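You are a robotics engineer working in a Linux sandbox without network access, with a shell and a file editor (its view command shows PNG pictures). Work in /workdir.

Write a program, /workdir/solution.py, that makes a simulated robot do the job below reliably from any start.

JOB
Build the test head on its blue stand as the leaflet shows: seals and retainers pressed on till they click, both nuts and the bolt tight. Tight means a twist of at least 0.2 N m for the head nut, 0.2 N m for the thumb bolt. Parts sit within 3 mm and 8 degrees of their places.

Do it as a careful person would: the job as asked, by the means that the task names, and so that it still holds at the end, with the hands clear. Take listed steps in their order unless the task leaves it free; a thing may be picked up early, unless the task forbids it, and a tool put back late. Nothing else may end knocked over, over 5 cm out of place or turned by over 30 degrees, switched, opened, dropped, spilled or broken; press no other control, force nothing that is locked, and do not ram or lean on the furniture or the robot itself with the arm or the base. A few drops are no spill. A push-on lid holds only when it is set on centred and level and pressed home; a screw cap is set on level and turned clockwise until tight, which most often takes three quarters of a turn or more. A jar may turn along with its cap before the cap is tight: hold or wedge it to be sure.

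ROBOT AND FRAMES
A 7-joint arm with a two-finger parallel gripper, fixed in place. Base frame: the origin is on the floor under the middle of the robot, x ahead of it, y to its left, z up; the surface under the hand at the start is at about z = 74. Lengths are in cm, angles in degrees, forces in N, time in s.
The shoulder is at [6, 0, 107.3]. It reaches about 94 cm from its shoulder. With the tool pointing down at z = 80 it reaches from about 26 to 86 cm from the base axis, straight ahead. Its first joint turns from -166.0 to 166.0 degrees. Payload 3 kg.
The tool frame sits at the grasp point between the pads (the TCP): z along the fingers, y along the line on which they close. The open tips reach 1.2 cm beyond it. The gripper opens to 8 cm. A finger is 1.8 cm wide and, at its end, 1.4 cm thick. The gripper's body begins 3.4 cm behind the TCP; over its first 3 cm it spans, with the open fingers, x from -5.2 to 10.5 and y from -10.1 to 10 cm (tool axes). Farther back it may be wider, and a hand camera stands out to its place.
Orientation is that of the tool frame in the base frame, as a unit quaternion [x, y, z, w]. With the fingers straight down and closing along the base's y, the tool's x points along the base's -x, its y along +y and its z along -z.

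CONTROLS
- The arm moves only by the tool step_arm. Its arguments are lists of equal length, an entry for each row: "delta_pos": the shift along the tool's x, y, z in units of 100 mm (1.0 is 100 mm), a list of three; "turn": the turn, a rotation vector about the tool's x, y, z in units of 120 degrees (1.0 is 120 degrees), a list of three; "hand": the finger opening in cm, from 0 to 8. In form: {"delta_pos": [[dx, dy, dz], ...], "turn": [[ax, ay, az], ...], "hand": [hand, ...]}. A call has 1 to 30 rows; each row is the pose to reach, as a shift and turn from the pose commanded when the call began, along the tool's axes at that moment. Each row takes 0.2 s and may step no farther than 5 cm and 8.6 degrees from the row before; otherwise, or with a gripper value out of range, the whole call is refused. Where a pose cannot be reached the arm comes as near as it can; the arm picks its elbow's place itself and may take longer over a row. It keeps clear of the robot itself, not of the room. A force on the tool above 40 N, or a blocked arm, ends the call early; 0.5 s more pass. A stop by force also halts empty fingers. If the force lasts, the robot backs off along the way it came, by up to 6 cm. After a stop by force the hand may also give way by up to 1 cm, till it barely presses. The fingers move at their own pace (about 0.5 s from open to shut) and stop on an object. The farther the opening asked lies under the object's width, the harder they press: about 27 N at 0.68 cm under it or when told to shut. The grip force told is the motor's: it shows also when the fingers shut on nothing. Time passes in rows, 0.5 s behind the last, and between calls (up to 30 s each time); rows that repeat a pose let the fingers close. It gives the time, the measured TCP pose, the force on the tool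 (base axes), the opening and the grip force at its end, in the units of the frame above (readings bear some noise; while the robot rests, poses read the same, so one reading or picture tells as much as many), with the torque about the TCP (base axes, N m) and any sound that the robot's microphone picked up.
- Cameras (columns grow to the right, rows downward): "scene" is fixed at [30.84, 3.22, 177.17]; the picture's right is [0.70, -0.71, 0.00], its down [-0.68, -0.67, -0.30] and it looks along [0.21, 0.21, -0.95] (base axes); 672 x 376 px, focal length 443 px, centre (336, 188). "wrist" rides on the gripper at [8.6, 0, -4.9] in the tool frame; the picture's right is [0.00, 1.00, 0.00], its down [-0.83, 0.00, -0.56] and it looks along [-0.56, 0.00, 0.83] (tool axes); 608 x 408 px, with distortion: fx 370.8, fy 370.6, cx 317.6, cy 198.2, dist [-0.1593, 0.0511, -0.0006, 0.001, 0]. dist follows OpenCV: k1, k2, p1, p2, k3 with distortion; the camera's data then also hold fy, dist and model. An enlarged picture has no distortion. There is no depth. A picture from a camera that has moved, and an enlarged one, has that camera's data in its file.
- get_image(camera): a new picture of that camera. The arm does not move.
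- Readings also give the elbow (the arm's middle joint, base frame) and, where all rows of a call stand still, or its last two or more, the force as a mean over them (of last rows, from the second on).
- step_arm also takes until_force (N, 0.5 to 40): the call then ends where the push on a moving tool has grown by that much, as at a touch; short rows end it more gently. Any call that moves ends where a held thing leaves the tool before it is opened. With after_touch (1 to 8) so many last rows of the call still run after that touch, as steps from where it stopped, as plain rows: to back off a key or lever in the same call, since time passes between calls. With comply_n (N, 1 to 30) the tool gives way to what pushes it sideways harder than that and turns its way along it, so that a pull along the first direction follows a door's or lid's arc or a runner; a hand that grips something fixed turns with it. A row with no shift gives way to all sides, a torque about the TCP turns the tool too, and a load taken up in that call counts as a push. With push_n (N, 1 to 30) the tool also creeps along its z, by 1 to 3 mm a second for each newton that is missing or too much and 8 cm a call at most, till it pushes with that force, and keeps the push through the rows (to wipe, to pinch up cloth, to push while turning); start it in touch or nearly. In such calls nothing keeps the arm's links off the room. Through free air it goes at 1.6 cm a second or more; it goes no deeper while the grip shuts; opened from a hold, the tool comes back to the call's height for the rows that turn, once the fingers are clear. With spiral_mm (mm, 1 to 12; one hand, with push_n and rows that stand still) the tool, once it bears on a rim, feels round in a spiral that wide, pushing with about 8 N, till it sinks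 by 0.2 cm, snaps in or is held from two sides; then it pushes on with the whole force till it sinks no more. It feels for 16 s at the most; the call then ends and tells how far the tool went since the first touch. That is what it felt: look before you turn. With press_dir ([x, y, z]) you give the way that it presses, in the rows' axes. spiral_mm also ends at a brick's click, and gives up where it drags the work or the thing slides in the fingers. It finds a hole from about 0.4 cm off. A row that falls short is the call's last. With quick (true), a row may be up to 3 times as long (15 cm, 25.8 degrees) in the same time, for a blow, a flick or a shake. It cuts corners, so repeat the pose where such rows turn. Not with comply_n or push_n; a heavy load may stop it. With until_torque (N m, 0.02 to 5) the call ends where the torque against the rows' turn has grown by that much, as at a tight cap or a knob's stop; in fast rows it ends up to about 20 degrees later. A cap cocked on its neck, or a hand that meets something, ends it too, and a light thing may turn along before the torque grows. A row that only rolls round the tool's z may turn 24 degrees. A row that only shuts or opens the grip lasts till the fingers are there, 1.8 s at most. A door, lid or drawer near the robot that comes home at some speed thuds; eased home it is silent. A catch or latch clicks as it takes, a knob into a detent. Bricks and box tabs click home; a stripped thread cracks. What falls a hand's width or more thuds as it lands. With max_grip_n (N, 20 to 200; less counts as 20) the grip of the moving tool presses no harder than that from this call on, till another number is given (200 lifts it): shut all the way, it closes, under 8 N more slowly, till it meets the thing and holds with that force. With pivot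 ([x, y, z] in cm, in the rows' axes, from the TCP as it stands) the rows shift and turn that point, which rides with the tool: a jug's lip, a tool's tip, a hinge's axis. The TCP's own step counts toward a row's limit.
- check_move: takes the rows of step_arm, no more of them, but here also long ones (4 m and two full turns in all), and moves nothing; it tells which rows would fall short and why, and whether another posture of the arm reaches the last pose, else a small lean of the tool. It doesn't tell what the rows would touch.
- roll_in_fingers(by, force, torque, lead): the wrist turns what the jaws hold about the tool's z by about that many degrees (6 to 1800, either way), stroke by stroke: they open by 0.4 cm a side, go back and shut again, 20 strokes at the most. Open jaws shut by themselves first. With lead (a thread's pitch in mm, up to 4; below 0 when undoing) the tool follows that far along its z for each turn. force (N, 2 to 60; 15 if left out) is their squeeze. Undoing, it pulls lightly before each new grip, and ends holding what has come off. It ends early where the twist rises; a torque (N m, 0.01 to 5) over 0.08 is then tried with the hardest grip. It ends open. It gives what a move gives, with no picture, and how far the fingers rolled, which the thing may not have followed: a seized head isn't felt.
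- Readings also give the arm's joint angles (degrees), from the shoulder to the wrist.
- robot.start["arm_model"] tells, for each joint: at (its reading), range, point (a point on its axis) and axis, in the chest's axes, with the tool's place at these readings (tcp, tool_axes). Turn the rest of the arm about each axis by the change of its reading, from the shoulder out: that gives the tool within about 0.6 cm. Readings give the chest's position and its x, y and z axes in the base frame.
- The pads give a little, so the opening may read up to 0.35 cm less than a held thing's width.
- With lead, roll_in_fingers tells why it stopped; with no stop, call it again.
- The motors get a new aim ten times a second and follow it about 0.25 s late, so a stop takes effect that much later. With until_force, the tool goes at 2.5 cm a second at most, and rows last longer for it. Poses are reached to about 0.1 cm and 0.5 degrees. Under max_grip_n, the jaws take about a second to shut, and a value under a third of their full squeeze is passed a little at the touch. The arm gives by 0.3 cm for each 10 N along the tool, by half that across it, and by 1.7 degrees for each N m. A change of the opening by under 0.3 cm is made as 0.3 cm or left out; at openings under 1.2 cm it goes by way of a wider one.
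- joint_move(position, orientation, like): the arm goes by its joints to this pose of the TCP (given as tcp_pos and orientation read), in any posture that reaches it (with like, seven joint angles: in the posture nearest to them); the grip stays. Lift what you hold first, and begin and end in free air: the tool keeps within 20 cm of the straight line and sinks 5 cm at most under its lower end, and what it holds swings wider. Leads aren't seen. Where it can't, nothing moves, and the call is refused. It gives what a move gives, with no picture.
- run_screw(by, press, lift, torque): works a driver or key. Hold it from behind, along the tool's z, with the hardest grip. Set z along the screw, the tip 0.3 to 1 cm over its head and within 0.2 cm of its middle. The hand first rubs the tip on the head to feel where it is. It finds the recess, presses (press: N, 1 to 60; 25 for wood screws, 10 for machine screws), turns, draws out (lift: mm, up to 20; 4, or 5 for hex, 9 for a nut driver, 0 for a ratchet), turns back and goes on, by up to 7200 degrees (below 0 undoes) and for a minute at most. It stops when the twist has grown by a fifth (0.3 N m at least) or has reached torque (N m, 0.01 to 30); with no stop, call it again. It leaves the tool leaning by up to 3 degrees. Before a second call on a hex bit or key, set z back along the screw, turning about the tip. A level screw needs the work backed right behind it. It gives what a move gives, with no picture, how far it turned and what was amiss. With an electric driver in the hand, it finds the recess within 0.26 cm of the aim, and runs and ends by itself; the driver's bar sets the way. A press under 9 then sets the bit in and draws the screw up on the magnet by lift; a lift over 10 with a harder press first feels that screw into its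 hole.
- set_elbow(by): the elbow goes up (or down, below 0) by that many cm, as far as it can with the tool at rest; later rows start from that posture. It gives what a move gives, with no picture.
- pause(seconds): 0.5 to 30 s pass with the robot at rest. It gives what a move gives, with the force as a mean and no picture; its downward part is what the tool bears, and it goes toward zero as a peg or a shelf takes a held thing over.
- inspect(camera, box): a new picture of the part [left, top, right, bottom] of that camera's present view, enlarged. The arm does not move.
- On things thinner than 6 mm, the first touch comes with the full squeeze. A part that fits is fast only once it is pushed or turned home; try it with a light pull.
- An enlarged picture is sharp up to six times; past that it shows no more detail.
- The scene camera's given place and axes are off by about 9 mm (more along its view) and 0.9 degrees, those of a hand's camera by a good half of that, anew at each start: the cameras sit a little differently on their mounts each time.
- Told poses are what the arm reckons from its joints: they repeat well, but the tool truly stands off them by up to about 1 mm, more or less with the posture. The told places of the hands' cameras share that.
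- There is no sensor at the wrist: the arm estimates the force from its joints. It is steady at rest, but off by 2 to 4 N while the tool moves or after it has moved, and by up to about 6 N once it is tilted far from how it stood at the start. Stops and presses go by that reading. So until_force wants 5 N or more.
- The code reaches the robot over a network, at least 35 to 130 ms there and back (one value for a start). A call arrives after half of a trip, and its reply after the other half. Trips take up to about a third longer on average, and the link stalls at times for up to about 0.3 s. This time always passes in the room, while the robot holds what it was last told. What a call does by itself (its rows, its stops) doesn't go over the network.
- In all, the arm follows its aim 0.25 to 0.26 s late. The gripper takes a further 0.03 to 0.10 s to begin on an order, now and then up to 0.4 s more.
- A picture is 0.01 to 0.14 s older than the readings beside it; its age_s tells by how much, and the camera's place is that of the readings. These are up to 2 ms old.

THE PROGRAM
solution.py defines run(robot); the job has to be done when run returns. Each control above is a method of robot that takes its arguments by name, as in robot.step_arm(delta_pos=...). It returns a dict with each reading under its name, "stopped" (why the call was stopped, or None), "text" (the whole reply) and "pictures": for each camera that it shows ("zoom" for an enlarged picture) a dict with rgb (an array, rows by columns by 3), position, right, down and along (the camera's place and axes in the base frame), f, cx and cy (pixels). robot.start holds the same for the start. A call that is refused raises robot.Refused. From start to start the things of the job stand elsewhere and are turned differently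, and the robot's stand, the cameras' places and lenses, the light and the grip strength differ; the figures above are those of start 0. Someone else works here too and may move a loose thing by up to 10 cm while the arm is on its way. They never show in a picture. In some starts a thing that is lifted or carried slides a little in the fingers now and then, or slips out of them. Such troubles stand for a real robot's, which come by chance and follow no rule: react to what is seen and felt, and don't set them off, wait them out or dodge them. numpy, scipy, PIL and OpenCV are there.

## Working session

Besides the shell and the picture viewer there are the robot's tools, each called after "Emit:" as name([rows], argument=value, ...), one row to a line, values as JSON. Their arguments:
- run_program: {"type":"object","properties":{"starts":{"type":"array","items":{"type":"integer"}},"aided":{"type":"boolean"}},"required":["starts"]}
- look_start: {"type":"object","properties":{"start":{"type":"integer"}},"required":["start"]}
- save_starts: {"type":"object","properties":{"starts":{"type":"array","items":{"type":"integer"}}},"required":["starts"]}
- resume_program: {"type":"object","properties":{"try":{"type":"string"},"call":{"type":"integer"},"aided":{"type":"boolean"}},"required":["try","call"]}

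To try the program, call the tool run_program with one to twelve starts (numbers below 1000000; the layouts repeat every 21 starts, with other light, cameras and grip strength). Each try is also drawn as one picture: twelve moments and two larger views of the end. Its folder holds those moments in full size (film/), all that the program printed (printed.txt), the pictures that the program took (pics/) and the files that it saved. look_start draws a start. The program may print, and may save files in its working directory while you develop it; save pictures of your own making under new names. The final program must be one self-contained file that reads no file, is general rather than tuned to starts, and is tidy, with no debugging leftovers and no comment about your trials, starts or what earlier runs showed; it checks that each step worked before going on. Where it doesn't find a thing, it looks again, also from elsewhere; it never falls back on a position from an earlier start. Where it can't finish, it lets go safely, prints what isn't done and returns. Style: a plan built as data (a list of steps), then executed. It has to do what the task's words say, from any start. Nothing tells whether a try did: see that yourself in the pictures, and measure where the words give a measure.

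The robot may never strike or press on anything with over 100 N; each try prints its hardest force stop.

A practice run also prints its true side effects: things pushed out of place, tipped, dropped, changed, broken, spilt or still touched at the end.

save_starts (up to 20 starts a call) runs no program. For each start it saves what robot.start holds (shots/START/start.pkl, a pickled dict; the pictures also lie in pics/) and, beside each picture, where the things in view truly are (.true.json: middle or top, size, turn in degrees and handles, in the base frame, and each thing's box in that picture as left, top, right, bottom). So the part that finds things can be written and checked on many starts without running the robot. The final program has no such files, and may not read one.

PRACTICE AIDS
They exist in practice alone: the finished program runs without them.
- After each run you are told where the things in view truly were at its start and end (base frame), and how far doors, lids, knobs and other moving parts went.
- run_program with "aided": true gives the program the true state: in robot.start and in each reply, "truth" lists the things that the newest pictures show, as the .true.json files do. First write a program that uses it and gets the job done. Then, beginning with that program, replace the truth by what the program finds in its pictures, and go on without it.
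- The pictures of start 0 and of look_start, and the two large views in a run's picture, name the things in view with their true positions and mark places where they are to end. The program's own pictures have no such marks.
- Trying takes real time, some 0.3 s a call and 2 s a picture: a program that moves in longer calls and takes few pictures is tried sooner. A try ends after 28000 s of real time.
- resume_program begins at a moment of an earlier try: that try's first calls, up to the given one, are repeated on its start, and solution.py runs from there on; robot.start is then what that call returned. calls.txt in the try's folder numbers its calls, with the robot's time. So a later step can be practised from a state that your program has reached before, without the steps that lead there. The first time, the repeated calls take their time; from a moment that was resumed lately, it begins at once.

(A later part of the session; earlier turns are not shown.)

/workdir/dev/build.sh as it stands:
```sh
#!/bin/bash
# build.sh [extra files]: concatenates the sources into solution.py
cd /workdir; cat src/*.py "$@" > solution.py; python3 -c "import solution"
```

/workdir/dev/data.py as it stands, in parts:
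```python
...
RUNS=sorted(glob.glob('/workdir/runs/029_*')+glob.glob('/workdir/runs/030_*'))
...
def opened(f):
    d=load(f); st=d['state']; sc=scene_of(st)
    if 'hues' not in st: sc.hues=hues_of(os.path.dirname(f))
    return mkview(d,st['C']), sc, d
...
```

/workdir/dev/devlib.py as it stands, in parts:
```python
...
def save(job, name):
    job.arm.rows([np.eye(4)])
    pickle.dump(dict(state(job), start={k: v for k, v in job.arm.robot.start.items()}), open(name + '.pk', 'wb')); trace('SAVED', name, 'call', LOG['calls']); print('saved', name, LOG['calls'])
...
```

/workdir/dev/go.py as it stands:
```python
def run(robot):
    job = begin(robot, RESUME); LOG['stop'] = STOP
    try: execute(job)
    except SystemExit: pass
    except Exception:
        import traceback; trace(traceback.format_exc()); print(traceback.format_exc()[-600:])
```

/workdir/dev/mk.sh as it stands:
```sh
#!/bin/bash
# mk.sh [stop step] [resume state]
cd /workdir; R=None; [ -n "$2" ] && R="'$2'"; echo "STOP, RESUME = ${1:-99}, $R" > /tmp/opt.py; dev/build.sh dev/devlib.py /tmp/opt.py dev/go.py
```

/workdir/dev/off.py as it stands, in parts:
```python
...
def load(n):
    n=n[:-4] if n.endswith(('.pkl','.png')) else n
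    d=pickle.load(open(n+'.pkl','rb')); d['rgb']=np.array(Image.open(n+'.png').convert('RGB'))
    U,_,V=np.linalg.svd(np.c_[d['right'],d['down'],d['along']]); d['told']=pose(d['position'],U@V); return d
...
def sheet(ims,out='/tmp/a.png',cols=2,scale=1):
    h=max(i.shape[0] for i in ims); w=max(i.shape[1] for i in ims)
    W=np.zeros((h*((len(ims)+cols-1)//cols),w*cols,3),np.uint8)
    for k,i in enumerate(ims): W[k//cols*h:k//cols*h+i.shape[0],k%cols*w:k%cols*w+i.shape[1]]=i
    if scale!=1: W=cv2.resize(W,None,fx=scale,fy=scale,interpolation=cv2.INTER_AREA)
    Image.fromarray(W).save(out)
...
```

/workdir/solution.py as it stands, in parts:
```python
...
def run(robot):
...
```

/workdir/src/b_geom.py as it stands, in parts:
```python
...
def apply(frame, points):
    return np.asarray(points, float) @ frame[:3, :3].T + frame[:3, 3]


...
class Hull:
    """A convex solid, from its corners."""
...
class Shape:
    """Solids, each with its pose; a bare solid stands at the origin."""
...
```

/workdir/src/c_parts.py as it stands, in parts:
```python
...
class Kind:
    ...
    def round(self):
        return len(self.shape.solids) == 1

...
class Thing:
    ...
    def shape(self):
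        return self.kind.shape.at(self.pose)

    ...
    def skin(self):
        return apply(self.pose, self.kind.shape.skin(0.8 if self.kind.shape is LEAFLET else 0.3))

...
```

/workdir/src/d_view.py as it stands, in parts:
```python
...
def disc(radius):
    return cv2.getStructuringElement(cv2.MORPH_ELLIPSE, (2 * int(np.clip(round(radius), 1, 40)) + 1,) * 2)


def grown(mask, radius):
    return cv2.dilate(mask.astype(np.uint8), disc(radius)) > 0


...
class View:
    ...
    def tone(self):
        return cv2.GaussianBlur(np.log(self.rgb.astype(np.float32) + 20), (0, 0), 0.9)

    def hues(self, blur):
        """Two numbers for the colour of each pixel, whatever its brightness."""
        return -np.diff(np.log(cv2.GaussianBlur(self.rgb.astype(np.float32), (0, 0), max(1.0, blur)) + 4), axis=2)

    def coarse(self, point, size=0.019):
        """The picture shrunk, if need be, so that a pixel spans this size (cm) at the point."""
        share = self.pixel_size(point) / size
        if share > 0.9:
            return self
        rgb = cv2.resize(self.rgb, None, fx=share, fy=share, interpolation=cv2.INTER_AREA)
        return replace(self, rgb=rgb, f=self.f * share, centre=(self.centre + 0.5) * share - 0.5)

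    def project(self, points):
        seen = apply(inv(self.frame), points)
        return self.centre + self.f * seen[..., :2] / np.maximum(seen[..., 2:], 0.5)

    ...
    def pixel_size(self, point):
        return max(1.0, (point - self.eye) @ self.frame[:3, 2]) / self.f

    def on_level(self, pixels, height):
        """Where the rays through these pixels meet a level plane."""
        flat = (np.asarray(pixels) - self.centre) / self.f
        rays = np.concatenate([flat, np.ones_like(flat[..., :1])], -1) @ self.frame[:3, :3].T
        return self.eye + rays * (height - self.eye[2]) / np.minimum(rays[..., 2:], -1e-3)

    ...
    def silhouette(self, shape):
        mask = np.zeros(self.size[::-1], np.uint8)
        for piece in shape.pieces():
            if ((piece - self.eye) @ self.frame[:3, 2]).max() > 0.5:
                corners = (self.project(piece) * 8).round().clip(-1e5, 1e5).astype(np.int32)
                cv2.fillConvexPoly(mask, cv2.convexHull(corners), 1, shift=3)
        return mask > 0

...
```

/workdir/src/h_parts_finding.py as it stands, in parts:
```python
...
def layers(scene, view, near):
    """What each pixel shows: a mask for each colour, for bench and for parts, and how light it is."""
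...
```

Emit:
resume_program(try="031_start9", call=443, aided=true)

```text
start 9: the program ran to its end; ended at 999 s after 19 calls; force stops 0; side effects: th board is still touched; picture: runs/033_start9/film.png
truly, at the start (base frame, cm): bright intake valve middle [17.5, 41.1, 78.5], turned 57.0 degrees; black exhaust valve middle [12.7, 58.9, 78.5], turned -165.0 degrees; cylinder head middle [31.6, 58.0, 76.4], turned -53.0 degrees; spring seat middle [35.0, 26.9, 75.8], turned -45.0 degrees; valve spring middle [43.0, 9.3, 75.6], turned -149.0 degrees; lash cap middle [43.2, 54.2, 74.5], turned 164.0 degrees; spring seat middle [39.2, 31.1, 75.8], turned -45.0 degrees; valve spring middle [54.8, 1.4, 75.6], turned -2.0 degrees; lash cap middle [59.6, 11.5, 74.5], turned 98.0 degrees; rocker carrier middle [67.9, 18.1, 77.7], turned -139.0 degrees; stem seal middle [57.1, 23.8, 75.3], turned -57.0 degrees; spring retainer middle [15.5, 34.7, 74.5], turned 94.0 degrees; head nut middle [22.8, 74.4, 74.7], turned -160.0 degrees; stem seal middle [23.0, 29.1, 74.5], turned -139.0 degrees; spring retainer middle [67.1, 30.8, 74.5], turned -4.0 degrees; head nut middle [6.8, 60.6, 74.7], turned -34.0 degrees
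truly, at the end (base frame, cm): bright intake valve middle [24.8, 48.9, 81.8], turned 52.0 degrees; black exhaust valve middle [27.8, 46.0, 81.8], turned 162.0 degrees; cylinder head middle [26.9, 48.0, 80.0], turned -44.0 degrees; spring seat middle [27.8, 45.9, 81.5], turned -9.0 degrees; valve spring middle [43.0, 9.3, 75.6], turned -149.0 degrees; lash cap middle [43.2, 54.2, 74.5], turned 164.0 degrees; spring seat middle [24.8, 48.8, 81.5], turned -9.0 degrees; valve spring middle [54.8, 1.4, 75.6], turned -2.0 degrees; rocker carrier middle [67.9, 18.1, 77.7], turned -139.0 degrees; stem seal middle [57.1, 23.8, 75.3], turned -57.0 degrees; spring retainer middle [15.5, 34.7, 74.5], turned 94.0 degrees; head nut middle [22.2, 52.8, 80.3], turned -132.0 degrees; stem seal middle [24.8, 48.9, 82.5], turned -122.0 degrees; spring retainer middle [67.1, 30.8, 74.5], turned -4.0 degrees; head nut middle [31.5, 43.4, 80.3], turned -15.0 degrees; thumb bolt middle [45.3, 22.7, 75.7], turned -163.0 degrees
[54.78, 21.28, 80.15] 968.3 2.57
None
[55.27, 21.74, 79.37] [-2.0, 2.3, -1.5] None
None
[55.81, 22.25, 78.66] [-2.6, 1.7, -1.8] None
None
[56.25, 22.62, 77.93] [-2.3, 2.0, -1.4] None
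None
[56.73, 23.12, 77.15] [-3.2, 1.5, -0.8] None
None
[57.13, 23.58, 76.45] [-3.7, 1.7, -0.6] None
None
```

```bash
cd /workdir; python3 - <<'E'
from PIL import Image
R='runs/033_start9/'
im=Image.new('RGB',(1216,816))
for k,f in enumerate(['s0','s3','w0','w3']):
    im.paste(Image.open(R+f+'.png').convert('RGB').resize((608,408)),(608*(k%2),408*(k//2)))
im.save('/tmp/sheet.png')
E
```

```text
(no output)
```

View /tmp/sheet.png

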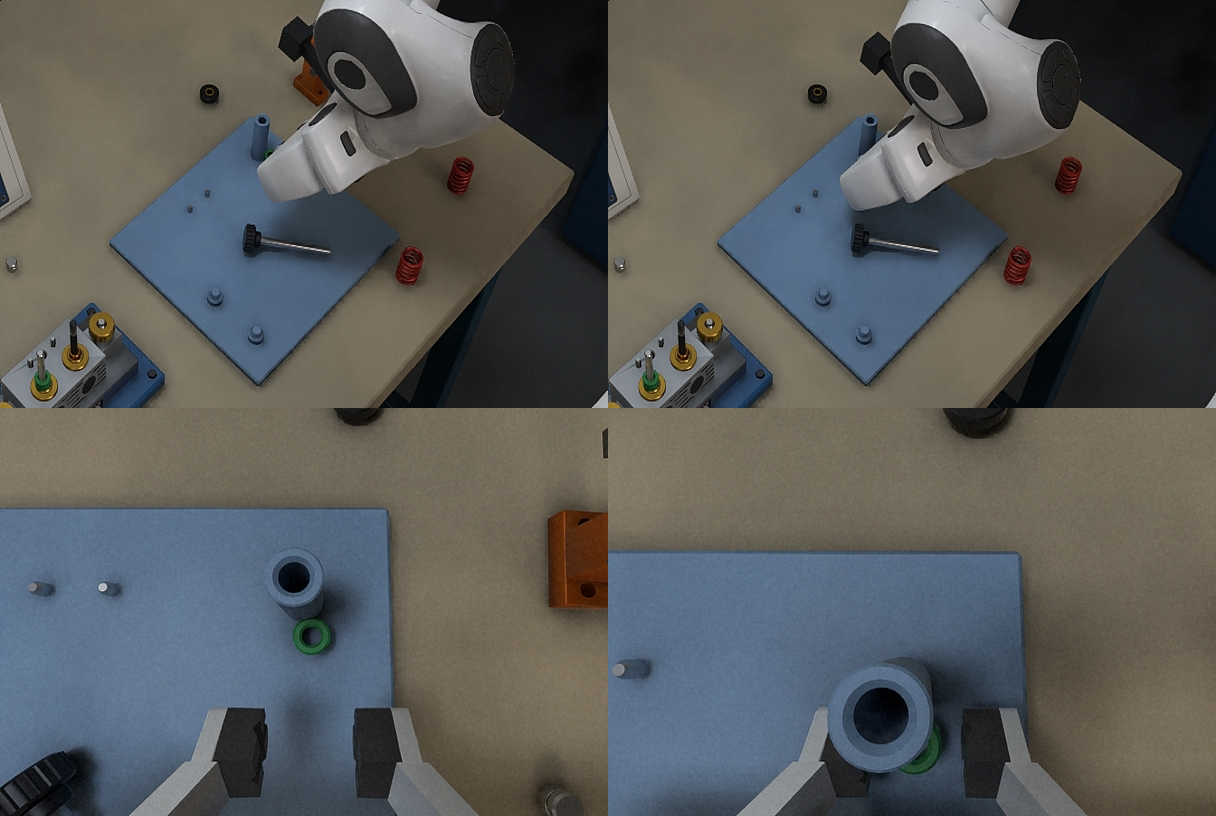

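```bash
cd /workdir; dev/mk.sh; cat dev/data.py; cat dev/off.py | head -40; cat dev/t4.py | head -60
```

```text
exec(open('/workdir/dev/off.py').read()); exec(open('/workdir/dev/devlib.py').read())
from multiprocessing import Pool
cv2.setNumThreads(1)
def trace(*a): pass
TN={k.replace('_',' '):v for k,v in NAMES.items()}
RUNS=sorted(glob.glob('/workdir/runs/029_*')+glob.glob('/workdir/runs/030_*'))
TC=pickle.load(open('/workdir/dev/trueC.pk','rb'))
def parts_of(run):
    ps=json.load(open(run+'/parts.json')); ps.sort(key=lambda t: heading(t['centre'])); return ps
def scene_of(st):
    class J: pass
    j=J(); j.scene=Scene(); j.sight=J(); j.sight.eye=J(); j.arm=J(); restore(j,st); return j.scene
HUES={}
def hues_of(run):
    if run not in HUES:
        st=load(sorted(glob.glob(run+'/*_wide.png'))[0])['state']; sc=scene_of(st); fs=sorted(glob.glob(run+'/*_setup.png'))
        wide=[f for f in fs if (lambda d:d['box'][2]-d['box'][0]>600)(load(f))]
        i=[k for k,f in enumerate(fs) if f not in wide][0]
        v=mkview(load(fs[i-1]),st['C']); h=v.hues(1); near=(norm(v.ground(BENCH)-sc.stand.pose[:3,3],axis=2)<20)&(h.sum(2)>0)
        a=np.median(h[near],0)
        v=mkview(load(fs[-1]),st['C']); b=np.median(v.hues(1)[v.silhouette(sc.board.shape)],0)
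        HUES[run]=[a,b]
    return HUES[run]
def opened(f):
    d=load(f); st=d['state']; sc=scene_of(st)
    if 'hues' not in st: sc.hues=hues_of(os.path.dirname(f))
    return mkview(d,st['C']), sc, d
def centre_crop(v,c,r,size=150):
    p=v.project(np.array(c)); s=r/v.pixel_size(np.array(c)); k=size/2/s
    return cv2.warpAffine(cv2.GaussianBlur(v.rgb,(0,0),max(.1,.35/k)),np.array([[k,0,size/2-k*p[0]],[0,k,size/2-k*p[1]]]),(size,size))
import sys, glob, pickle, time
from PIL import Image
for f in sorted(glob.glob('/workdir/src/*.py')): exec(compile(open(f).read(),f,'exec'))
np.set_printoptions(precision=3,suppress=True,linewidth=170)
def load(n):
    n=n[:-4] if n.endswith(('.pkl','.png')) else n
    d=pickle.load(open(n+'.pkl','rb')); d['rgb']=np.array(Image.open(n+'.png').convert('RGB'))
    U,_,V=np.linalg.svd(np.c_[d['right'],d['down'],d['along']]); d['told']=pose(d['position'],U@V); return d
def draw(v,shape,T,up=2,im=None,col=(255,0,255),spacing=3):
    if im is None: im=cv2.resize(v.rgb,None,fx=up,fy=up,interpolation=cv2.INTER_CUBIC)
    _,px,_=v.outline(shape,T,spacing)
    for u,w in ((px+.5)*up-.5).round().astype(int): im[w:w+1,u:u+1]=col; im[max(0,w-1):w+1,max(0,u-1):u+1]=col
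    return im
def sheet(ims,out='/tmp/a.png',cols=2,scale=1):
    h=max(i.shape[0] for i in ims); w=max(i.shape[1] for i in ims)
    W=np.zeros((h*((len(ims)+cols-1)//cols),w*cols,3),np.uint8)
    for k,i in enumerate(ims): W[k//cols*h:k//cols*h+i.shape[0],k%cols*w:k%cols*w+i.shape[1]]=i
    if scale!=1: W=cv2.resize(W,None,fx=scale,fy=scale,interpolation=cv2.INTER_AREA)
    Image.fromarray(W).save(out)
def rect(v,T,ex,ey,xr,yr,ppc=50,grid=1.):
    xs=np.arange(xr[0],xr[1],1/ppc); ys=np.arange(yr[1],yr[0],-1/ppc)
    P=apply(T,xs[None,:,None]*np.array(ex)+ys[:,None,None]*np.array(ey))
    im=cv2.remap(v.rgb,v.project(P).astype(np.float32),None,cv2.INTER_CUBIC); ov=im.copy()
    for x in np.arange(np.ceil(xr[0]/grid)*grid,xr[1],grid):
        u=int(round((x-xr[0])*ppc)); cv2.line(ov,(u,0),(u,im.shape[0]),(255,0,255),1); cv2.putText(im,f'{x:.3g}',(u+2,10),0,.35,(255,255,0))
    for y in np.arange(np.ceil(yr[0]/grid)*grid,yr[1],grid):
        w=int(round((yr[1]-y)*ppc)); cv2.line(ov,(0,w),(im.shape[1],w),(255,0,255),1); cv2.putText(im,f'{y:.3g}',(2,w-2),0,.35,(255,255,0))
    return cv2.addWeighted(im,.75,ov,.25,0)
def triang(ds,pxs,C=np.eye(4)):
    A=np.zeros((3,3));b=np.zeros(3);rs=[]
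    for d,p in zip(ds,pxs):
        F=d['told']@C; r=unit(F[:3,:3]@[(p[0]+.5-d['cx'])/d['f'],(p[1]+.5-d['cy'])/d['f'],1]); M=np.eye(3)-np.outer(r,r); A+=M; b+=M@F[:3,3]
    return np.linalg.solve(A,b)
def bundle(make,par,free,ds,T0,C,fitC=False,reach=(.3,.15,.08,.05,.04),sig=(.03,.03),hold=None,verbose=True,psig=.3,screen=None,seek=0):
    """shape parameters, common pose, camera correction and per-view errors"""
    par=dict(par); T=T0.copy(); E=[np.eye(4) for d in ds]; C=C.copy(); par0=dict(par); Tp=T0.copy()
    hold=stiffness(1,(0.01,0.01,5)) if hold is None else hold
    vs=[mkview(d) for d in ds]
    if seek:
        for i,(d,v) in enumerate(zip(ds,vs)):
# planner on the true scenes of the data set
exec(open('/workdir/dev/data.py').read())
def work(run):
    st=dict(load(sorted(glob.glob(run+'/*_wide.png'))[0])['state'],start=pickle.load(open(RUNS[0]+'/end.pk','rb'))['start'])
    class R: start=st['start']; Refused=Exception
    job=Job(R); restore(job,st); sc=job.scene; out=[]
    sc.hues=hues_of(run); job.sight.tell=lambda *a:None
    for f in sorted(glob.glob(run+'/*_wide.png')): job.sight.scan(opened(f)[0])
    for k,t in enumerate(parts_of(run)):
        kind=TN[t['name']]; c=np.array(t['centre'])
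        if t['tilt']==0 and kind.round: sc.add(kind,pose((*c[:2],t['foot_top_z'][0]))); continue
        f=glob.glob(run+'/*_close%02d.png'%k)
        if not f: out.append('no picture '+kind.name); continue
        v=opened(f[0])[0].coarse(c); L=layers(sc,v,c); p=c
        if kind.core:
            m=L['part']&(norm(v.ground(BENCH+1)-c,axis=2)<6)&~grown(v.silhouette(sc.stand.shape),3); d=cv2.distanceTransform(m.astype(np.uint8),cv2.DIST_L2,3); p=v.on_level(np.array(np.unravel_index(d.argmax(),d.shape)[::-1]),BENCH+1)
        fit=identify(sc,v,kind,p); sc.add(kind,fit.pose).score=fit.score
    for p in sc.loose():
        t0=time.time(); g=job.planner.building_grasp(p)
        if not g:
            g=job.planner.moving_grasp(p); s='%s r%.0f lean%.0f sc%.2f:'%(p.kind.name.split()[-1],norm(p.middle[:2]),p.lean,p.score)
            if g:
                held=replace(p,pose=inv(g.tool)@p.pose); job.arm.tool=g.tool
                try: T=job.planner.setting_down(held,g.tilt,g.grip.width+1.6); th=Thing(p.kind,T@held.pose); s+=' tilt %.0f>%.0f w%.1f lean>%.0f drop %.2f r%.0f'%(np.degrees(np.arcsin(g.tool[2,0])),g.tilt,g.grip.width,th.lean,th.skin[:,2].min()-BENCH,norm(th.middle[:2]))
                except Trouble as e: s+=' NO SPOT'
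            else: b=job.planner.blocker(p); s+=' BLOCKED by %s'%(b and b.kind.name)
            out.append(s+' %.1fs'%(time.time()-t0))
    return run[-2:]+' (%d) '%len(sc.loose())+'\n   '.join(out)
if __name__=='__main__':
    with Pool(2) as P: print('\n'.join(P.map(work,[r for r in RUNS if r[-2:] in sys.argv[1:]],1)))
```

```bash
cd /workdir; cat > /tmp/a.py <<'E'
exec(open('/workdir/dev/data.py').read())
ims=[]
for n in (34,58,76,211,371,381):
    f=glob.glob(f'runs/031_start9/{n:03d}_*.png')[0]
    v,sc,d=opened(f); print(n,d['box'],sc.hues)
    L=layers(sc,v,v.on_level(v.centre,BENCH))
    im=(np.clip(v.rgb*1.6,0,255)).astype(np.uint8); im[L['bench']]=im[L['bench']]//2+np.array([0,100,0],np.uint8)
    ims.append(im)
sheet(ims,'/tmp/sheet.png',3,.75)
E
python3 /tmp/a.py; grep -n "def mkview" -A8 dev/off.py
```

```text
34 [0, 0, 608, 408] [array([0.06, 0.14], dtype=float32), array([-0.19, -0.18], dtype=float32)]
58 [0, 0, 608, 408] [array([0.06, 0.14], dtype=float32), array([-0.19, -0.18], dtype=float32)]
76 [0, 0, 608, 408] [array([0.06, 0.14], dtype=float32), array([-0.19, -0.18], dtype=float32)]
211 [0, 0, 608, 408] [array([0.06, 0.14], dtype=float32), array([-0.19, -0.18], dtype=float32)]
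371 [0, 0, 608, 408] [array([0.06, 0.14], dtype=float32), array([-0.19, -0.18], dtype=float32)]
381 [0, 0, 608, 408] [array([0.06, 0.14], dtype=float32), array([-0.19, -0.18], dtype=float32)]
88:def mkview(d,C=np.eye(4)):
89-    tool=d['told']@inv(MOUNT); hand=fingers(d['gap']).at(tool)
90-    return View(d['rgb'],d['f'],np.array([d['cx'],d['cy']])-.5,d['told']@C,tool,hand,hand)
91-NAMES={'bright_intake_valve':INTAKE,'black_exhaust_valve':EXHAUST,'cylinder_head':HEADS,'head_nut':NUTS,'spring_seat':SEATS,'stem_seal':SEALS,'valve_spring':SPRINGS,'spring_retainer':RETAINERS,'lash_cap':CAPS,'rocker_carrier':CARRIERS,'thumb_bolt':BOLTS}
92-def crop(v,shape,T,size=300,skin=None):
93-    c=v.project(apply(T,shape.skin())); lo=np.maximum(0,c.min(0)-15).astype(int); hi=np.minimum(v.size,c.max(0)+15).astype(int)
94-    if (hi<=lo).any(): return np.zeros((10,10,3),np.uint8)
95-    up=min(size/(hi-lo)); im=draw(v,shape,T,up,spacing=4)
96-    return im[int(lo[1]*up):int(hi[1]*up),int(lo[0]*up):int(hi[0]*up)].copy()
```

View /tmp/sheet.png

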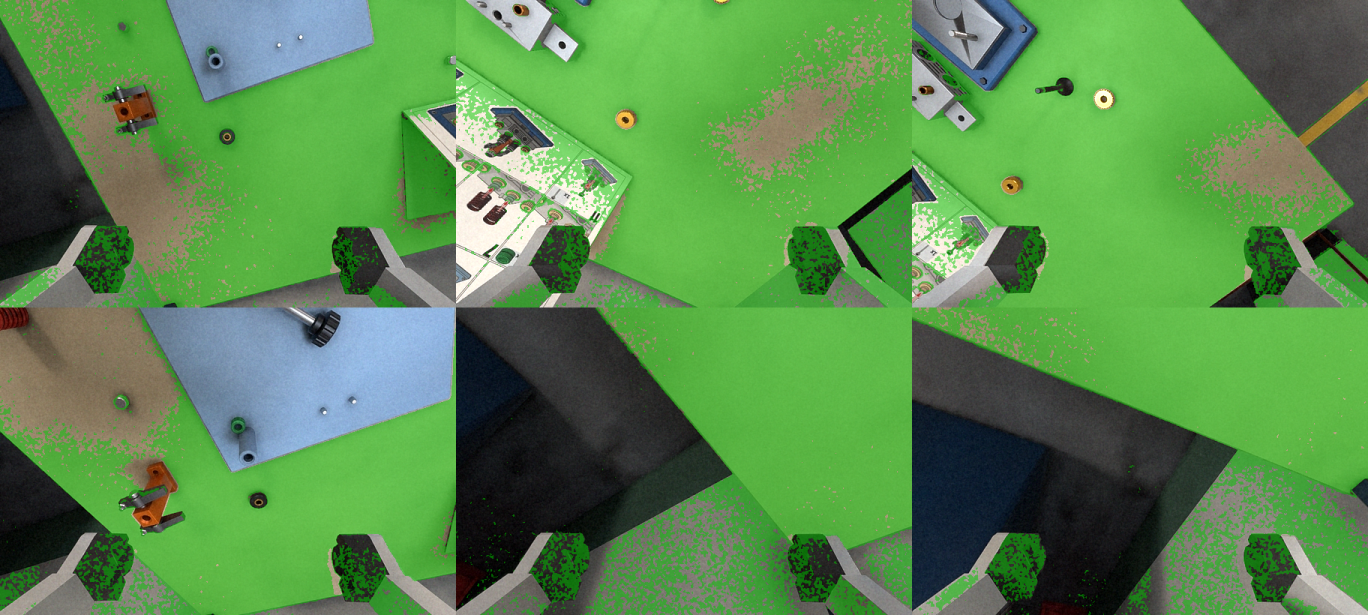

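```bash
cd /workdir; cat dev/t3.py; cat > /tmp/a.py <<'E'
exec(open('/workdir/dev/data.py').read())
def work(run):
    fs=sorted(glob.glob(run+'/*_wide.png')) or [f for f in sorted(glob.glob(run+'/*.png'))[9:220] if os.path.exists(f[:-3]+'pkl') and load(f)['box'][2]-load(f)['box'][0]>600]
    H=[];Lg=[]
    for f in fs[:8]:
        v,sc,d=opened(f)
        if sc.board is None: continue
        pts=np.concatenate([t.skin[::7,:2] for t in (sc.stand,sc.board)]+[apply(sc.leaflet.pose,[(-21,0,0),(21,0,0)])[:,:2]])
        hull=cv2.convexHull(pts.astype(np.float32))[:,0]; m=v.silhouette(Shape(Hull([(*p,BENCH+z) for p in hull for z in (0,.01)])))
        for t in (sc.stand,sc.board,sc.leaflet): m&=~grown(v.silhouette(t.shape),6)
        m&=~grown(v.silhouette(v.hand),10)
        h=v.hues(2); sm=norm(cv2.morphologyEx(v.tone,cv2.MORPH_GRADIENT,disc(5)),axis=2)<.25
        H.append(h[m&sm]); Lg.append(v.tone[...,1][m&sm])
    H=np.concatenate(H); Lg=np.concatenate(Lg); dark=Lg<np.percentile(Lg,5); br=Lg>np.percentile(Lg,90)
    return '%s est %s board %s | median %s  dark %s bright %s light %s'%(run[-7:],sc.hues[0].round(2),sc.hues[1].round(2),np.median(H,0).round(2),np.median(H[dark],0).round(2),np.median(H[br],0).round(2),(np.exp(np.percentile(Lg,[3,50,97]))-20).round())
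with Pool(2) as P: print('\n'.join(P.map(work,RUNS+['runs/031_start9','runs/031_start11'],1)))
E
OMP_NUM_THREADS=1 python3 /tmp/a.py
```

```text
exec(open('/workdir/dev/data.py').read())
res=pickle.load(open('/tmp/t2.pk','rb')); ims=[]
pick=[r for r in res if any(k in r['f'] for k in sys.argv[1:])]+[r for r in res if r['res'] and r['res'][0][1]==r['true'] and r['res'][0][0]<.42]
for r in pick:
    v,sc,d=opened(r['f']); c=r['c']; v=v.coarse(c); L=layers(sc,v,c); a=v.rgb.copy(); b=np.zeros_like(a)
    for k,col in dict(part=(60,60,60),grey=(200,200,200),red=(255,0,0),orange=(255,128,0),brass=(255,255,0),green=(0,255,0)).items(): b[L[k]]=col
    if r['res']: k=[q for q in KINDS if q.name==r['res'][0][1]][0]; a=draw(v,k.shape,r['res'][0][5],1,spacing=5)
    s=200/a.shape[0]; ims.append(label(cv2.resize(np.hstack([a,b]),None,fx=s,fy=s,interpolation=cv2.INTER_AREA),r['f'][-18:]+' %.2f'%(r['res'][0][0] if r['res'] else 0)))
sheet(ims,cols=2)
start21 est [0.05 0.17] board [-0.21 -0.17] | median [0.05 0.16]  dark [0.06 0.18] bright [0.05 0.15] light [108. 176. 192.]
start22 est [0.07 0.19] board [-0.19 -0.16] | median [0.07 0.19]  dark [0.1  0.21] bright [0.07 0.18] light [ 96. 139. 168.]
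start23 est [0.07 0.18] board [-0.19 -0.16] | median [0.07 0.19]  dark [0.1  0.22] bright [0.07 0.18] light [ 77. 132. 150.]
start24 est [0.02 0.13] board [-0.25 -0.23] | median [0.02 0.13]  dark [0.03 0.14] bright [0.02 0.13] light [ 74. 117. 136.]
start25 est [0.11 0.18] board [-0.13 -0.15] | median [0.12 0.18]  dark [0.15 0.21] bright [0.11 0.17] light [ 94. 152. 177.]
start26 est [0.08 0.2 ] board [-0.18 -0.15] | median [0.08 0.2 ]  dark [0.09 0.21] bright [0.08 0.2 ] light [ 86. 116. 130.]
start27 est [0.06 0.18] board [-0.2  -0.16] | median [0.07 0.19]  dark [0.08 0.2 ] bright [0.06 0.19] light [ 93. 134. 149.]
start28 est [0.11 0.2 ] board [-0.15 -0.14] | median [0.11 0.21]  dark [0.13 0.22] bright [0.11 0.19] light [100. 145. 161.]
start31 est [0.1  0.23] board [-0.17 -0.11] | median [0.1  0.24]  dark [0.12 0.26] bright [0.09 0.24] light [ 88. 129. 143.]
start33 est [0.05 0.15] board [-0.21 -0.19] | median [0.05 0.15]  dark [0.06 0.16] bright [0.04 0.13] light [ 82. 124. 140.]
start34 est [0.04 0.15] board [-0.23 -0.19] | median [0.04 0.15]  dark [0.06 0.17] bright [0.04 0.14] light [107. 155. 171.]
start35 est [0.03 0.16] board [-0.24 -0.18] | median [0.03 0.17]  dark [0.03 0.17] bright [0.03 0.16] light [ 74. 115. 128.]
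start36 est [0.04 0.13] board [-0.23 -0.22] | median [0.04 0.14]  dark [0.03 0.13] bright [0.04 0.14] light [ 85. 127. 147.]
start37 est [-0.03  0.12] board [-0.3  -0.24] | median [-0.02  0.12]  dark [-0.03  0.11] bright [-0.02  0.12] light [ 87. 130. 154.]
start38 est [0.07 0.16] board [-0.19 -0.18] | median [0.08 0.17]  dark [0.09 0.18] bright [0.07 0.17] light [ 86. 126. 147.]
start40 est [0.05 0.2 ] board [-0.21 -0.13] | median [0.05 0.21]  dark [0.06 0.23] bright [0.05 0.2 ] light [122. 171. 194.]
_start9 est [0.06 0.14] board [-0.19 -0.18] | median [0.08 0.16]  dark [0.09 0.18] bright [0.08 0.17] light [ 86. 115. 136.]
start11 est [0.04 0.16] board [-0.24 -0.2 ] | median [0.04 0.17]  dark [0.05 0.17] bright [0.04 0.17] light [ 83. 124. 145.]
```

```bash
cd /workdir; cat dev/t2.py; cat dev/t2b.py; ls runs/029_start21 | grep png | tr '\n' ' ' | cut -c1-900
```

```text
# identification on close and hover pictures, starting from the patches
exec(open('/workdir/dev/data.py').read())
def work(run):
    out=[]
    ps=parts_of(run)
    for k,t in enumerate(ps):
        true=TN[t['name']]
        for f in glob.glob(run+'/*_close%02d.png'%k)+glob.glob(run+'/*_hover%02d.png'%k):
            v,sc,d=opened(f); c=np.array(t['centre']); v=v.coarse(c)
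            v.screen=v.hand+sc.screen(v.eye,c,3)
            L=layers(sc,v,c); res=[]; t0=time.time()
            unknown=~grown(v.silhouette(v.hand+sc.stand.shape+BOARD_PEGS.at(sc.board.pose)),.2/v.pixel_size(c))
            for colour,area,kinds in SEARCHES:
                if true not in kinds and not (colour=='grey' and area<2 and true.size<4): continue
                pts=[sc.meeting(v.eye,p) for p in patches(v,unknown&L[colour],area) if norm(v.project(p)-v.project(c))*v.pixel_size(c)<true.size*.6+.3]
                for p in pts[:2]:
                    for kind in kinds:
                        fit=identify(sc,v,kind,p); th=Thing(kind,fit.pose); res.append((fit.score,kind.name,th.lean,th.middle-c,colour,fit.pose))
                if res and max(r[0] for r in res)>.5: break
            res.sort(key=lambda r:-r[0]); out.append(dict(f=f,true=true.name,tilt=t['tilt'],res=res,dt=time.time()-t0,c=c))
    return out
if __name__=='__main__':
    with Pool(2) as P: res=sum(P.map(work,RUNS[int(sys.argv[1]):int(sys.argv[2])],1),[])
    pickle.dump(res,open('/tmp/t2.pk','wb'))
import pickle,numpy as np,collections
np.set_printoptions(precision=2,suppress=True)
res=pickle.load(open('/tmp/t2.pk','rb')); by=collections.defaultdict(list)
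for r in res:
    b=r['res'][0] if r['res'] else None
    tl=r['tilt']; ok=b and b[1]==r['true'] and (abs(b[2]-tl)<15 or r['true']=='valve spring' and abs(180-b[2]-tl)<15 or r['true']=='thumb bolt') and np.linalg.norm(b[3])<(.4 if tl in(0,180) else .7)+(r['true']=='rocker carrier')*.5
    if ok: by[r['true']].append((b[0],max([x[0] for x in r['res'] if x[1]!=r['true']],default=0),r['dt'],np.linalg.norm(b[3])))
    else: print(r['f'][-26:-4].replace('start','').replace('_',' '),r['true'],tl,[(round(x[0],2),x[1].split()[-1],int(x[2]),x[3].round(1).tolist()) for x in r['res'][:2]])
for k,v in by.items():
    v=np.array(v); print(k,len(v),'score',np.percentile(v[:,0],[0,10,50]),'other',np.percentile(v[:,1],[50,100]),'dt',v[:,2].mean().round(1),'err',np.percentile(v[:,3],[50,95]))
000_setup.png 001_setup.png 002_setup.png 003_setup.png 004_setup.png 005_setup.png 006_setup.png 007_setup.png 008_setup.png 009_wide.png 010_tile.png 011_tile.png 012_tile.png 013_tile.png 014_wide.png 015_tile.png 016_tile.png 017_tile.png 018_tile.png 019_wide.png 020_tile.png 021_tile.png 022_tile.png 023_tile.png 024_wide.png 025_tile.png 026_tile.png 027_tile.png 028_tile.png 029_wide.png 030_tile.png 031_tile.png 032_tile.png 033_tile.png 034_wide.png 035_tile.png 036_tile.png 037_tile.png 038_tile.png 039_near00.png 040_close00.png 041_hover00.png 042_near01.png 043_close01.png 044_hover01.png 045_near02.png 046_close02.png 047_hover02.png 048_near03.png 049_close03.png 050_hover03.png 051_near04.png 052_close04.png 053_hover04.png 054_near05.png 055_close05.png 056_hover05.png 057_near06.png 058_close06.png 059_hover06.png 060_near07.png 061_close07.png 062_hover07.png 063_near
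```

```bash
cd /workdir; ls -la /tmp/t2.pk; python3 dev/t2b.py | cut -c1-190; cat > /tmp/a.py <<'E'
exec(open('/workdir/dev/data.py').read())
res=pickle.load(open('/tmp/t2.pk','rb'))
def work(r):
    kind=[k for k in (INTAKE,EXHAUST,BOLTS,RETAINERS,CAPS) if k.name==r['true']]
    b=[x for x in r['res'] if x[1]==r['true']]
    if not kind or not b or norm(b[0][3])>.8: return
    kind=kind[0]; v,sc,d=opened(r['f']); v=v.coarse(r['c']); L=layers(sc,v,r['c']); T=b[0][5]
    whole=v.silhouette(kind.shape.at(T))&~v.silhouette(v.hand)
    p=v.project(apply(T,kind.thickest)); rr=1.7/v.pixel_size(r['c']); yy,xx=np.indices(whole.shape); near=np.hypot(xx-p[0],yy-p[1])<rr
    g=lambda m: np.percentile(L['light'][m],[25,50,75]) if m.sum()>30 else np.full(3,np.nan)
    return kind.name,g(whole&near),g(whole&~near)
with Pool(2) as P: out=[o for o in P.map(work,res,4) if o]
np.set_printoptions(precision=2)
for n in sorted({o[0] for o in out}):
    for i,z in ((1,'thick'),(2,'rest')):
        a=np.array([o[i] for o in out if o[0]==n]); a=a[~np.isnan(a[:,0])]
        if len(a): print(n,z,len(a),'q25',np.percentile(a[:,0],[0,10,50,90,100]),'q50',np.percentile(a[:,1],[0,10,50,90,100]),'q75',np.percentile(a[:,2],[0,10,50,90,100]))
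E
OMP_NUM_THREADS=1 python3 /tmp/a.py
```

```text
-rw-r--r-- 1 agent agent 234273 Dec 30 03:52 /tmp/t2.pk
29 21/050 hover03 valve spring 0 []
29 21/053 hover04 valve spring 0 []
29 21/056 hover05 spring seat 0 []
29 21/059 hover06 spring seat 0 []
29 21/076 hover12 head nut 0 []
29 21/079 hover13 intake valve 0 [(np.float64(0.54), 'cap', 0, [-0.4, 7.5, -4.0]), (np.float64(0.49), 'valve', 0, [0.1, -0.2, 0.0])]
29 21/081 close14 head nut 0 []
29 21/082 hover14 head nut 0 []
29 22/041 hover00 valve spring 0 []
29 22/047 hover02 spring retainer 0 []
29 22/055 hover05 spring seat 0 []
29 22/063 close08 rocker carrier 0 []
29 22/066 close09 head nut 0 []
29 22/067 hover09 head nut 0 []
29 22/070 hover10 exhaust valve 0 []
29 22/078 close13 intake valve 0 [(np.float64(0.47), 'cap', 179, [-1.1, -0.2, -4.0]), (np.float64(0.46), 'valve', 0, [0.0, -0.0, 0.0])]
29 22/079 hover13 intake valve 0 [(np.float64(0.55), 'cap', 179, [-1.5, 7.4, -4.0]), (np.float64(0.49), 'cap', 179, [-0.8, -0.7, -4.0])]
29 22/084 close15 head nut 0 []
29 22/085 hover15 head nut 0 []
29 23/052 hover04 spring seat 0 []
29 23/057 close06 valve spring 90 [(np.float64(0.56), 'spring', 83, [-0.1, -0.1, -1.1])]
29 23/061 hover07 spring seat 0 []
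29 23/064 hover08 valve spring 0 []
29 23/067 hover09 spring retainer 0 []
29 23/072 close11 head nut 0 []
29 23/073 hover11 head nut 0 []
29 23/076 hover12 intake valve 0 [(np.float64(0.49), 'cap', 179, [-0.8, -0.9, -4.0]), (np.float64(0.47), 'valve', 0, [0.1, -0.1, 0.0])]
29 23/079 hover13 exhaust valve 0 [(np.float64(0.22), 'valve', 90, [2.0, 2.9, -2.9]), (np.float64(0.2), 'valve', 96, [2.2, 2.9, -3.7])]
29 23/084 close15 head nut 0 []
29 23/085 hover15 head nut 0 []
29 24/040 close00 valve spring 0 [(np.float64(0.25), 'bolt', 179, [-0.1, -0.0, 3.4]), (np.float64(0.23), 'retainer', 19, [0.1, -0.2, -0.8])]
29 24/044 hover01 spring retainer 0 []
29 24/053 hover04 spring seat 0 []
29 24/056 hover05 spring seat 0 []
29 24/062 hover07 spring retainer 0 []
29 24/064 close08 thumb bolt 84 [(np.float64(0.42), 'retainer', 122, [-4.3, 0.1, 0.4]), (np.float64(0.42), 'bolt', 82, [-0.1, 0.0, 0.1])]
29 24/082 close14 head nut 0 []
29 24/083 hover14 head nut 0 []
29 24/086 hover15 intake valve 0 [(np.float64(0.57), 'cap', 140, [1.1, 7.1, -3.7]), (np.float64(0.52), 'valve', 0, [-0.0, -0.0, 0.0])]
29 24/088 close16 head nut 0 []
29 24/089 hover16 head nut 0 []
30 25/041 hover00 spring retainer 0 []
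30 25/044 hover01 spring retainer 0 []
30 25/046 close02 stem seal 0 []
30 25/052 close04 valve spring 0 []
30 25/055 hover05 spring seat 0 []
30 25/058 hover06 spring seat 0 []
30 25/064 hover08 valve spring 0 []
30 25/079 hover13 head nut 0 []
30 25/082 hover14 head nut 0 []
30 26/043 close01 thumb bolt 83 []
30 26/044 hover01 thumb bolt 83 []
30 26/058 hover06 spring seat 0 []
30 26/061 hover07 spring seat 0 []
30 26/064 hover08 valve spring 0 []
30 26/067 hover09 spring retainer 0 []
30 26/070 hover10 valve spring 0 []
30 26/073 hover11 spring retainer 0 []
30 26/075 close12 head nut 0 []
30 26/076 hover12 head nut 0 []
30 26/081 close14 head nut 0 []
30 26/082 hover14 head nut 0 []
30 27/050 hover03 spring seat 0 []
30 27/055 hover05 spring seat 0 []
30 27/059 close07 valve spring 0 [(np.float64(0.45), 'spring', 22, [-0.1, 0.3, 0.4])]
30 27/074 close12 head nut 0 []
30 27/075 hover12 head nut 0 []
30 27/077 close13 head nut 0 []
30 27/078 hover13 head nut 0 []
30 27/081 hover14 intake valve 0 [(np.float64(0.57), 'cap', 179, [-1.8, 7.0, -4.0]), (np.float64(0.49), 'valve', 0, [-0.0, -0.1, 0.0])]
30 28/044 hover01 valve spring 0 []
30 28/050 hover03 spring seat 0 []
30 28/053 hover04 spring seat 0 []
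30 28/056 hover05 spring retainer 0 []
30 28/059 hover06 spring retainer 0 []
30 28/064 close08 valve spring 0 [(np.float64(0.2), 'bolt', 179, [0.2, -0.1, 3.4]), (np.float64(0.15), 'seat', 54, [0.2, 0.2, -0.4])]
30 28/073 close11 head nut 0 []
30 28/074 hover11 head nut 0 []
30 28/076 close12 head nut 0 []
30 28/077 hover12 head nut 0 []
30 28/083 hover14 intake valve 0 [(np.float64(0.51), 'cap', 179, [-3.2, 5.8, -4.0]), (np.float64(0.49), 'valve', 0, [0.1, -0.0, -0.0])]
stem seal 31 score [0.66 0.8  0.85] other [0. 0.] dt 0.6 err [0.13 0.25]
spring retainer 18 score [0.64 0.67 0.81] other [0.45 0.59] dt 2.7 err [0.15 0.2 ]
valve spring 17 score [0.39 0.5  0.63] other [0.   0.23] dt 0.4 err [0.18 0.32]
spring seat 17 score [0.72 0.76 0.79] other [0.64 0.68] dt 2.9 err [0.13 0.21]
lash cap 31 score [0.37 0.68 0.74] other [0.18 0.64] dt 3.0 err [0.16 0.27]
rocker carrier 15 score [0.24 0.24 0.58] other [0. 0.] dt 2.1 err [0.21 0.45]
exhaust valve 14 score [0.48 0.59 0.63] other [0.49 0.59] dt 2.9 err [0.09 0.23]
head nut 3 score [0.82 0.83 0.83] other [0.48 0.49] dt 1.1 err [0.12 0.21]
intake valve 8 score [0.49 0.49 0.57] other [0.37 0.46] dt 2.3 err [0.11 0.24]
cylinder head 15 score [0.52 0.59 0.68] other [0. 0.] dt 0.3 err [0.12 0.23]
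thumb bolt 1 score [0.51 0.51 0.51] other [0.37 0.37] dt 2.1 err [0.12 0.12]
exhaust valve thick 14 q25 [-1.18 -1.12 -1.08 -0.97 -0.95] q50 [-1.09 -1.05 -0.96 -0.87 -0.85] q75 [-1.01 -0.94 -0.79 -0.74 -0.73]
exhaust valve rest 8 q25 [-1.23 -1.22 -1.12 -0.87 -0.7 ] q50 [-1.13 -1.07 -1.01 -0.78 -0.61] q75 [-1.01 -0.95 -0.85 -0.58 -0.29]
intake valve thick 15 q25 [-0.46 -0.41 -0.27 -0.22 -0.21] q50 [-0.32 -0.31 -0.17 -0.11 -0.1 ] q75 [-0.2  -0.2  -0.06  0.01  0.03]
intake valve rest 9 q25 [-0.37 -0.28 -0.17 -0.15 -0.15] q50 [-0.21 -0.2  -0.09 -0.05 -0.05] q75 [-0.12 -0.11 -0.04  0.05  0.2 ]
lash cap thick 31 q25 [-0.32 -0.28 -0.13  0.06  0.27] q50 [-0.16  0.11  0.32  0.53  0.84] q75 [-0.12  0.18  0.4   0.65  0.85]
spring retainer thick 18 q25 [-0.99 -0.98 -0.73 -0.61 -0.5 ] q50 [-0.94 -0.92 -0.68 -0.54 -0.38] q75 [-0.88 -0.83 -0.63 -0.45 -0.29]
thumb bolt thick 2 q25 [-0.99 -0.98 -0.93 -0.88 -0.87] q50 [-0.88 -0.87 -0.82 -0.78 -0.76] q75 [-0.69 -0.69 -0.66 -0.64 -0.63]
thumb bolt rest 2 q25 [-0.15 -0.14 -0.11 -0.07 -0.06] q50 [-0.06 -0.05  0.    0.05  0.06] q75 [0.09 0.11 0.22 0.33 0.35]
```

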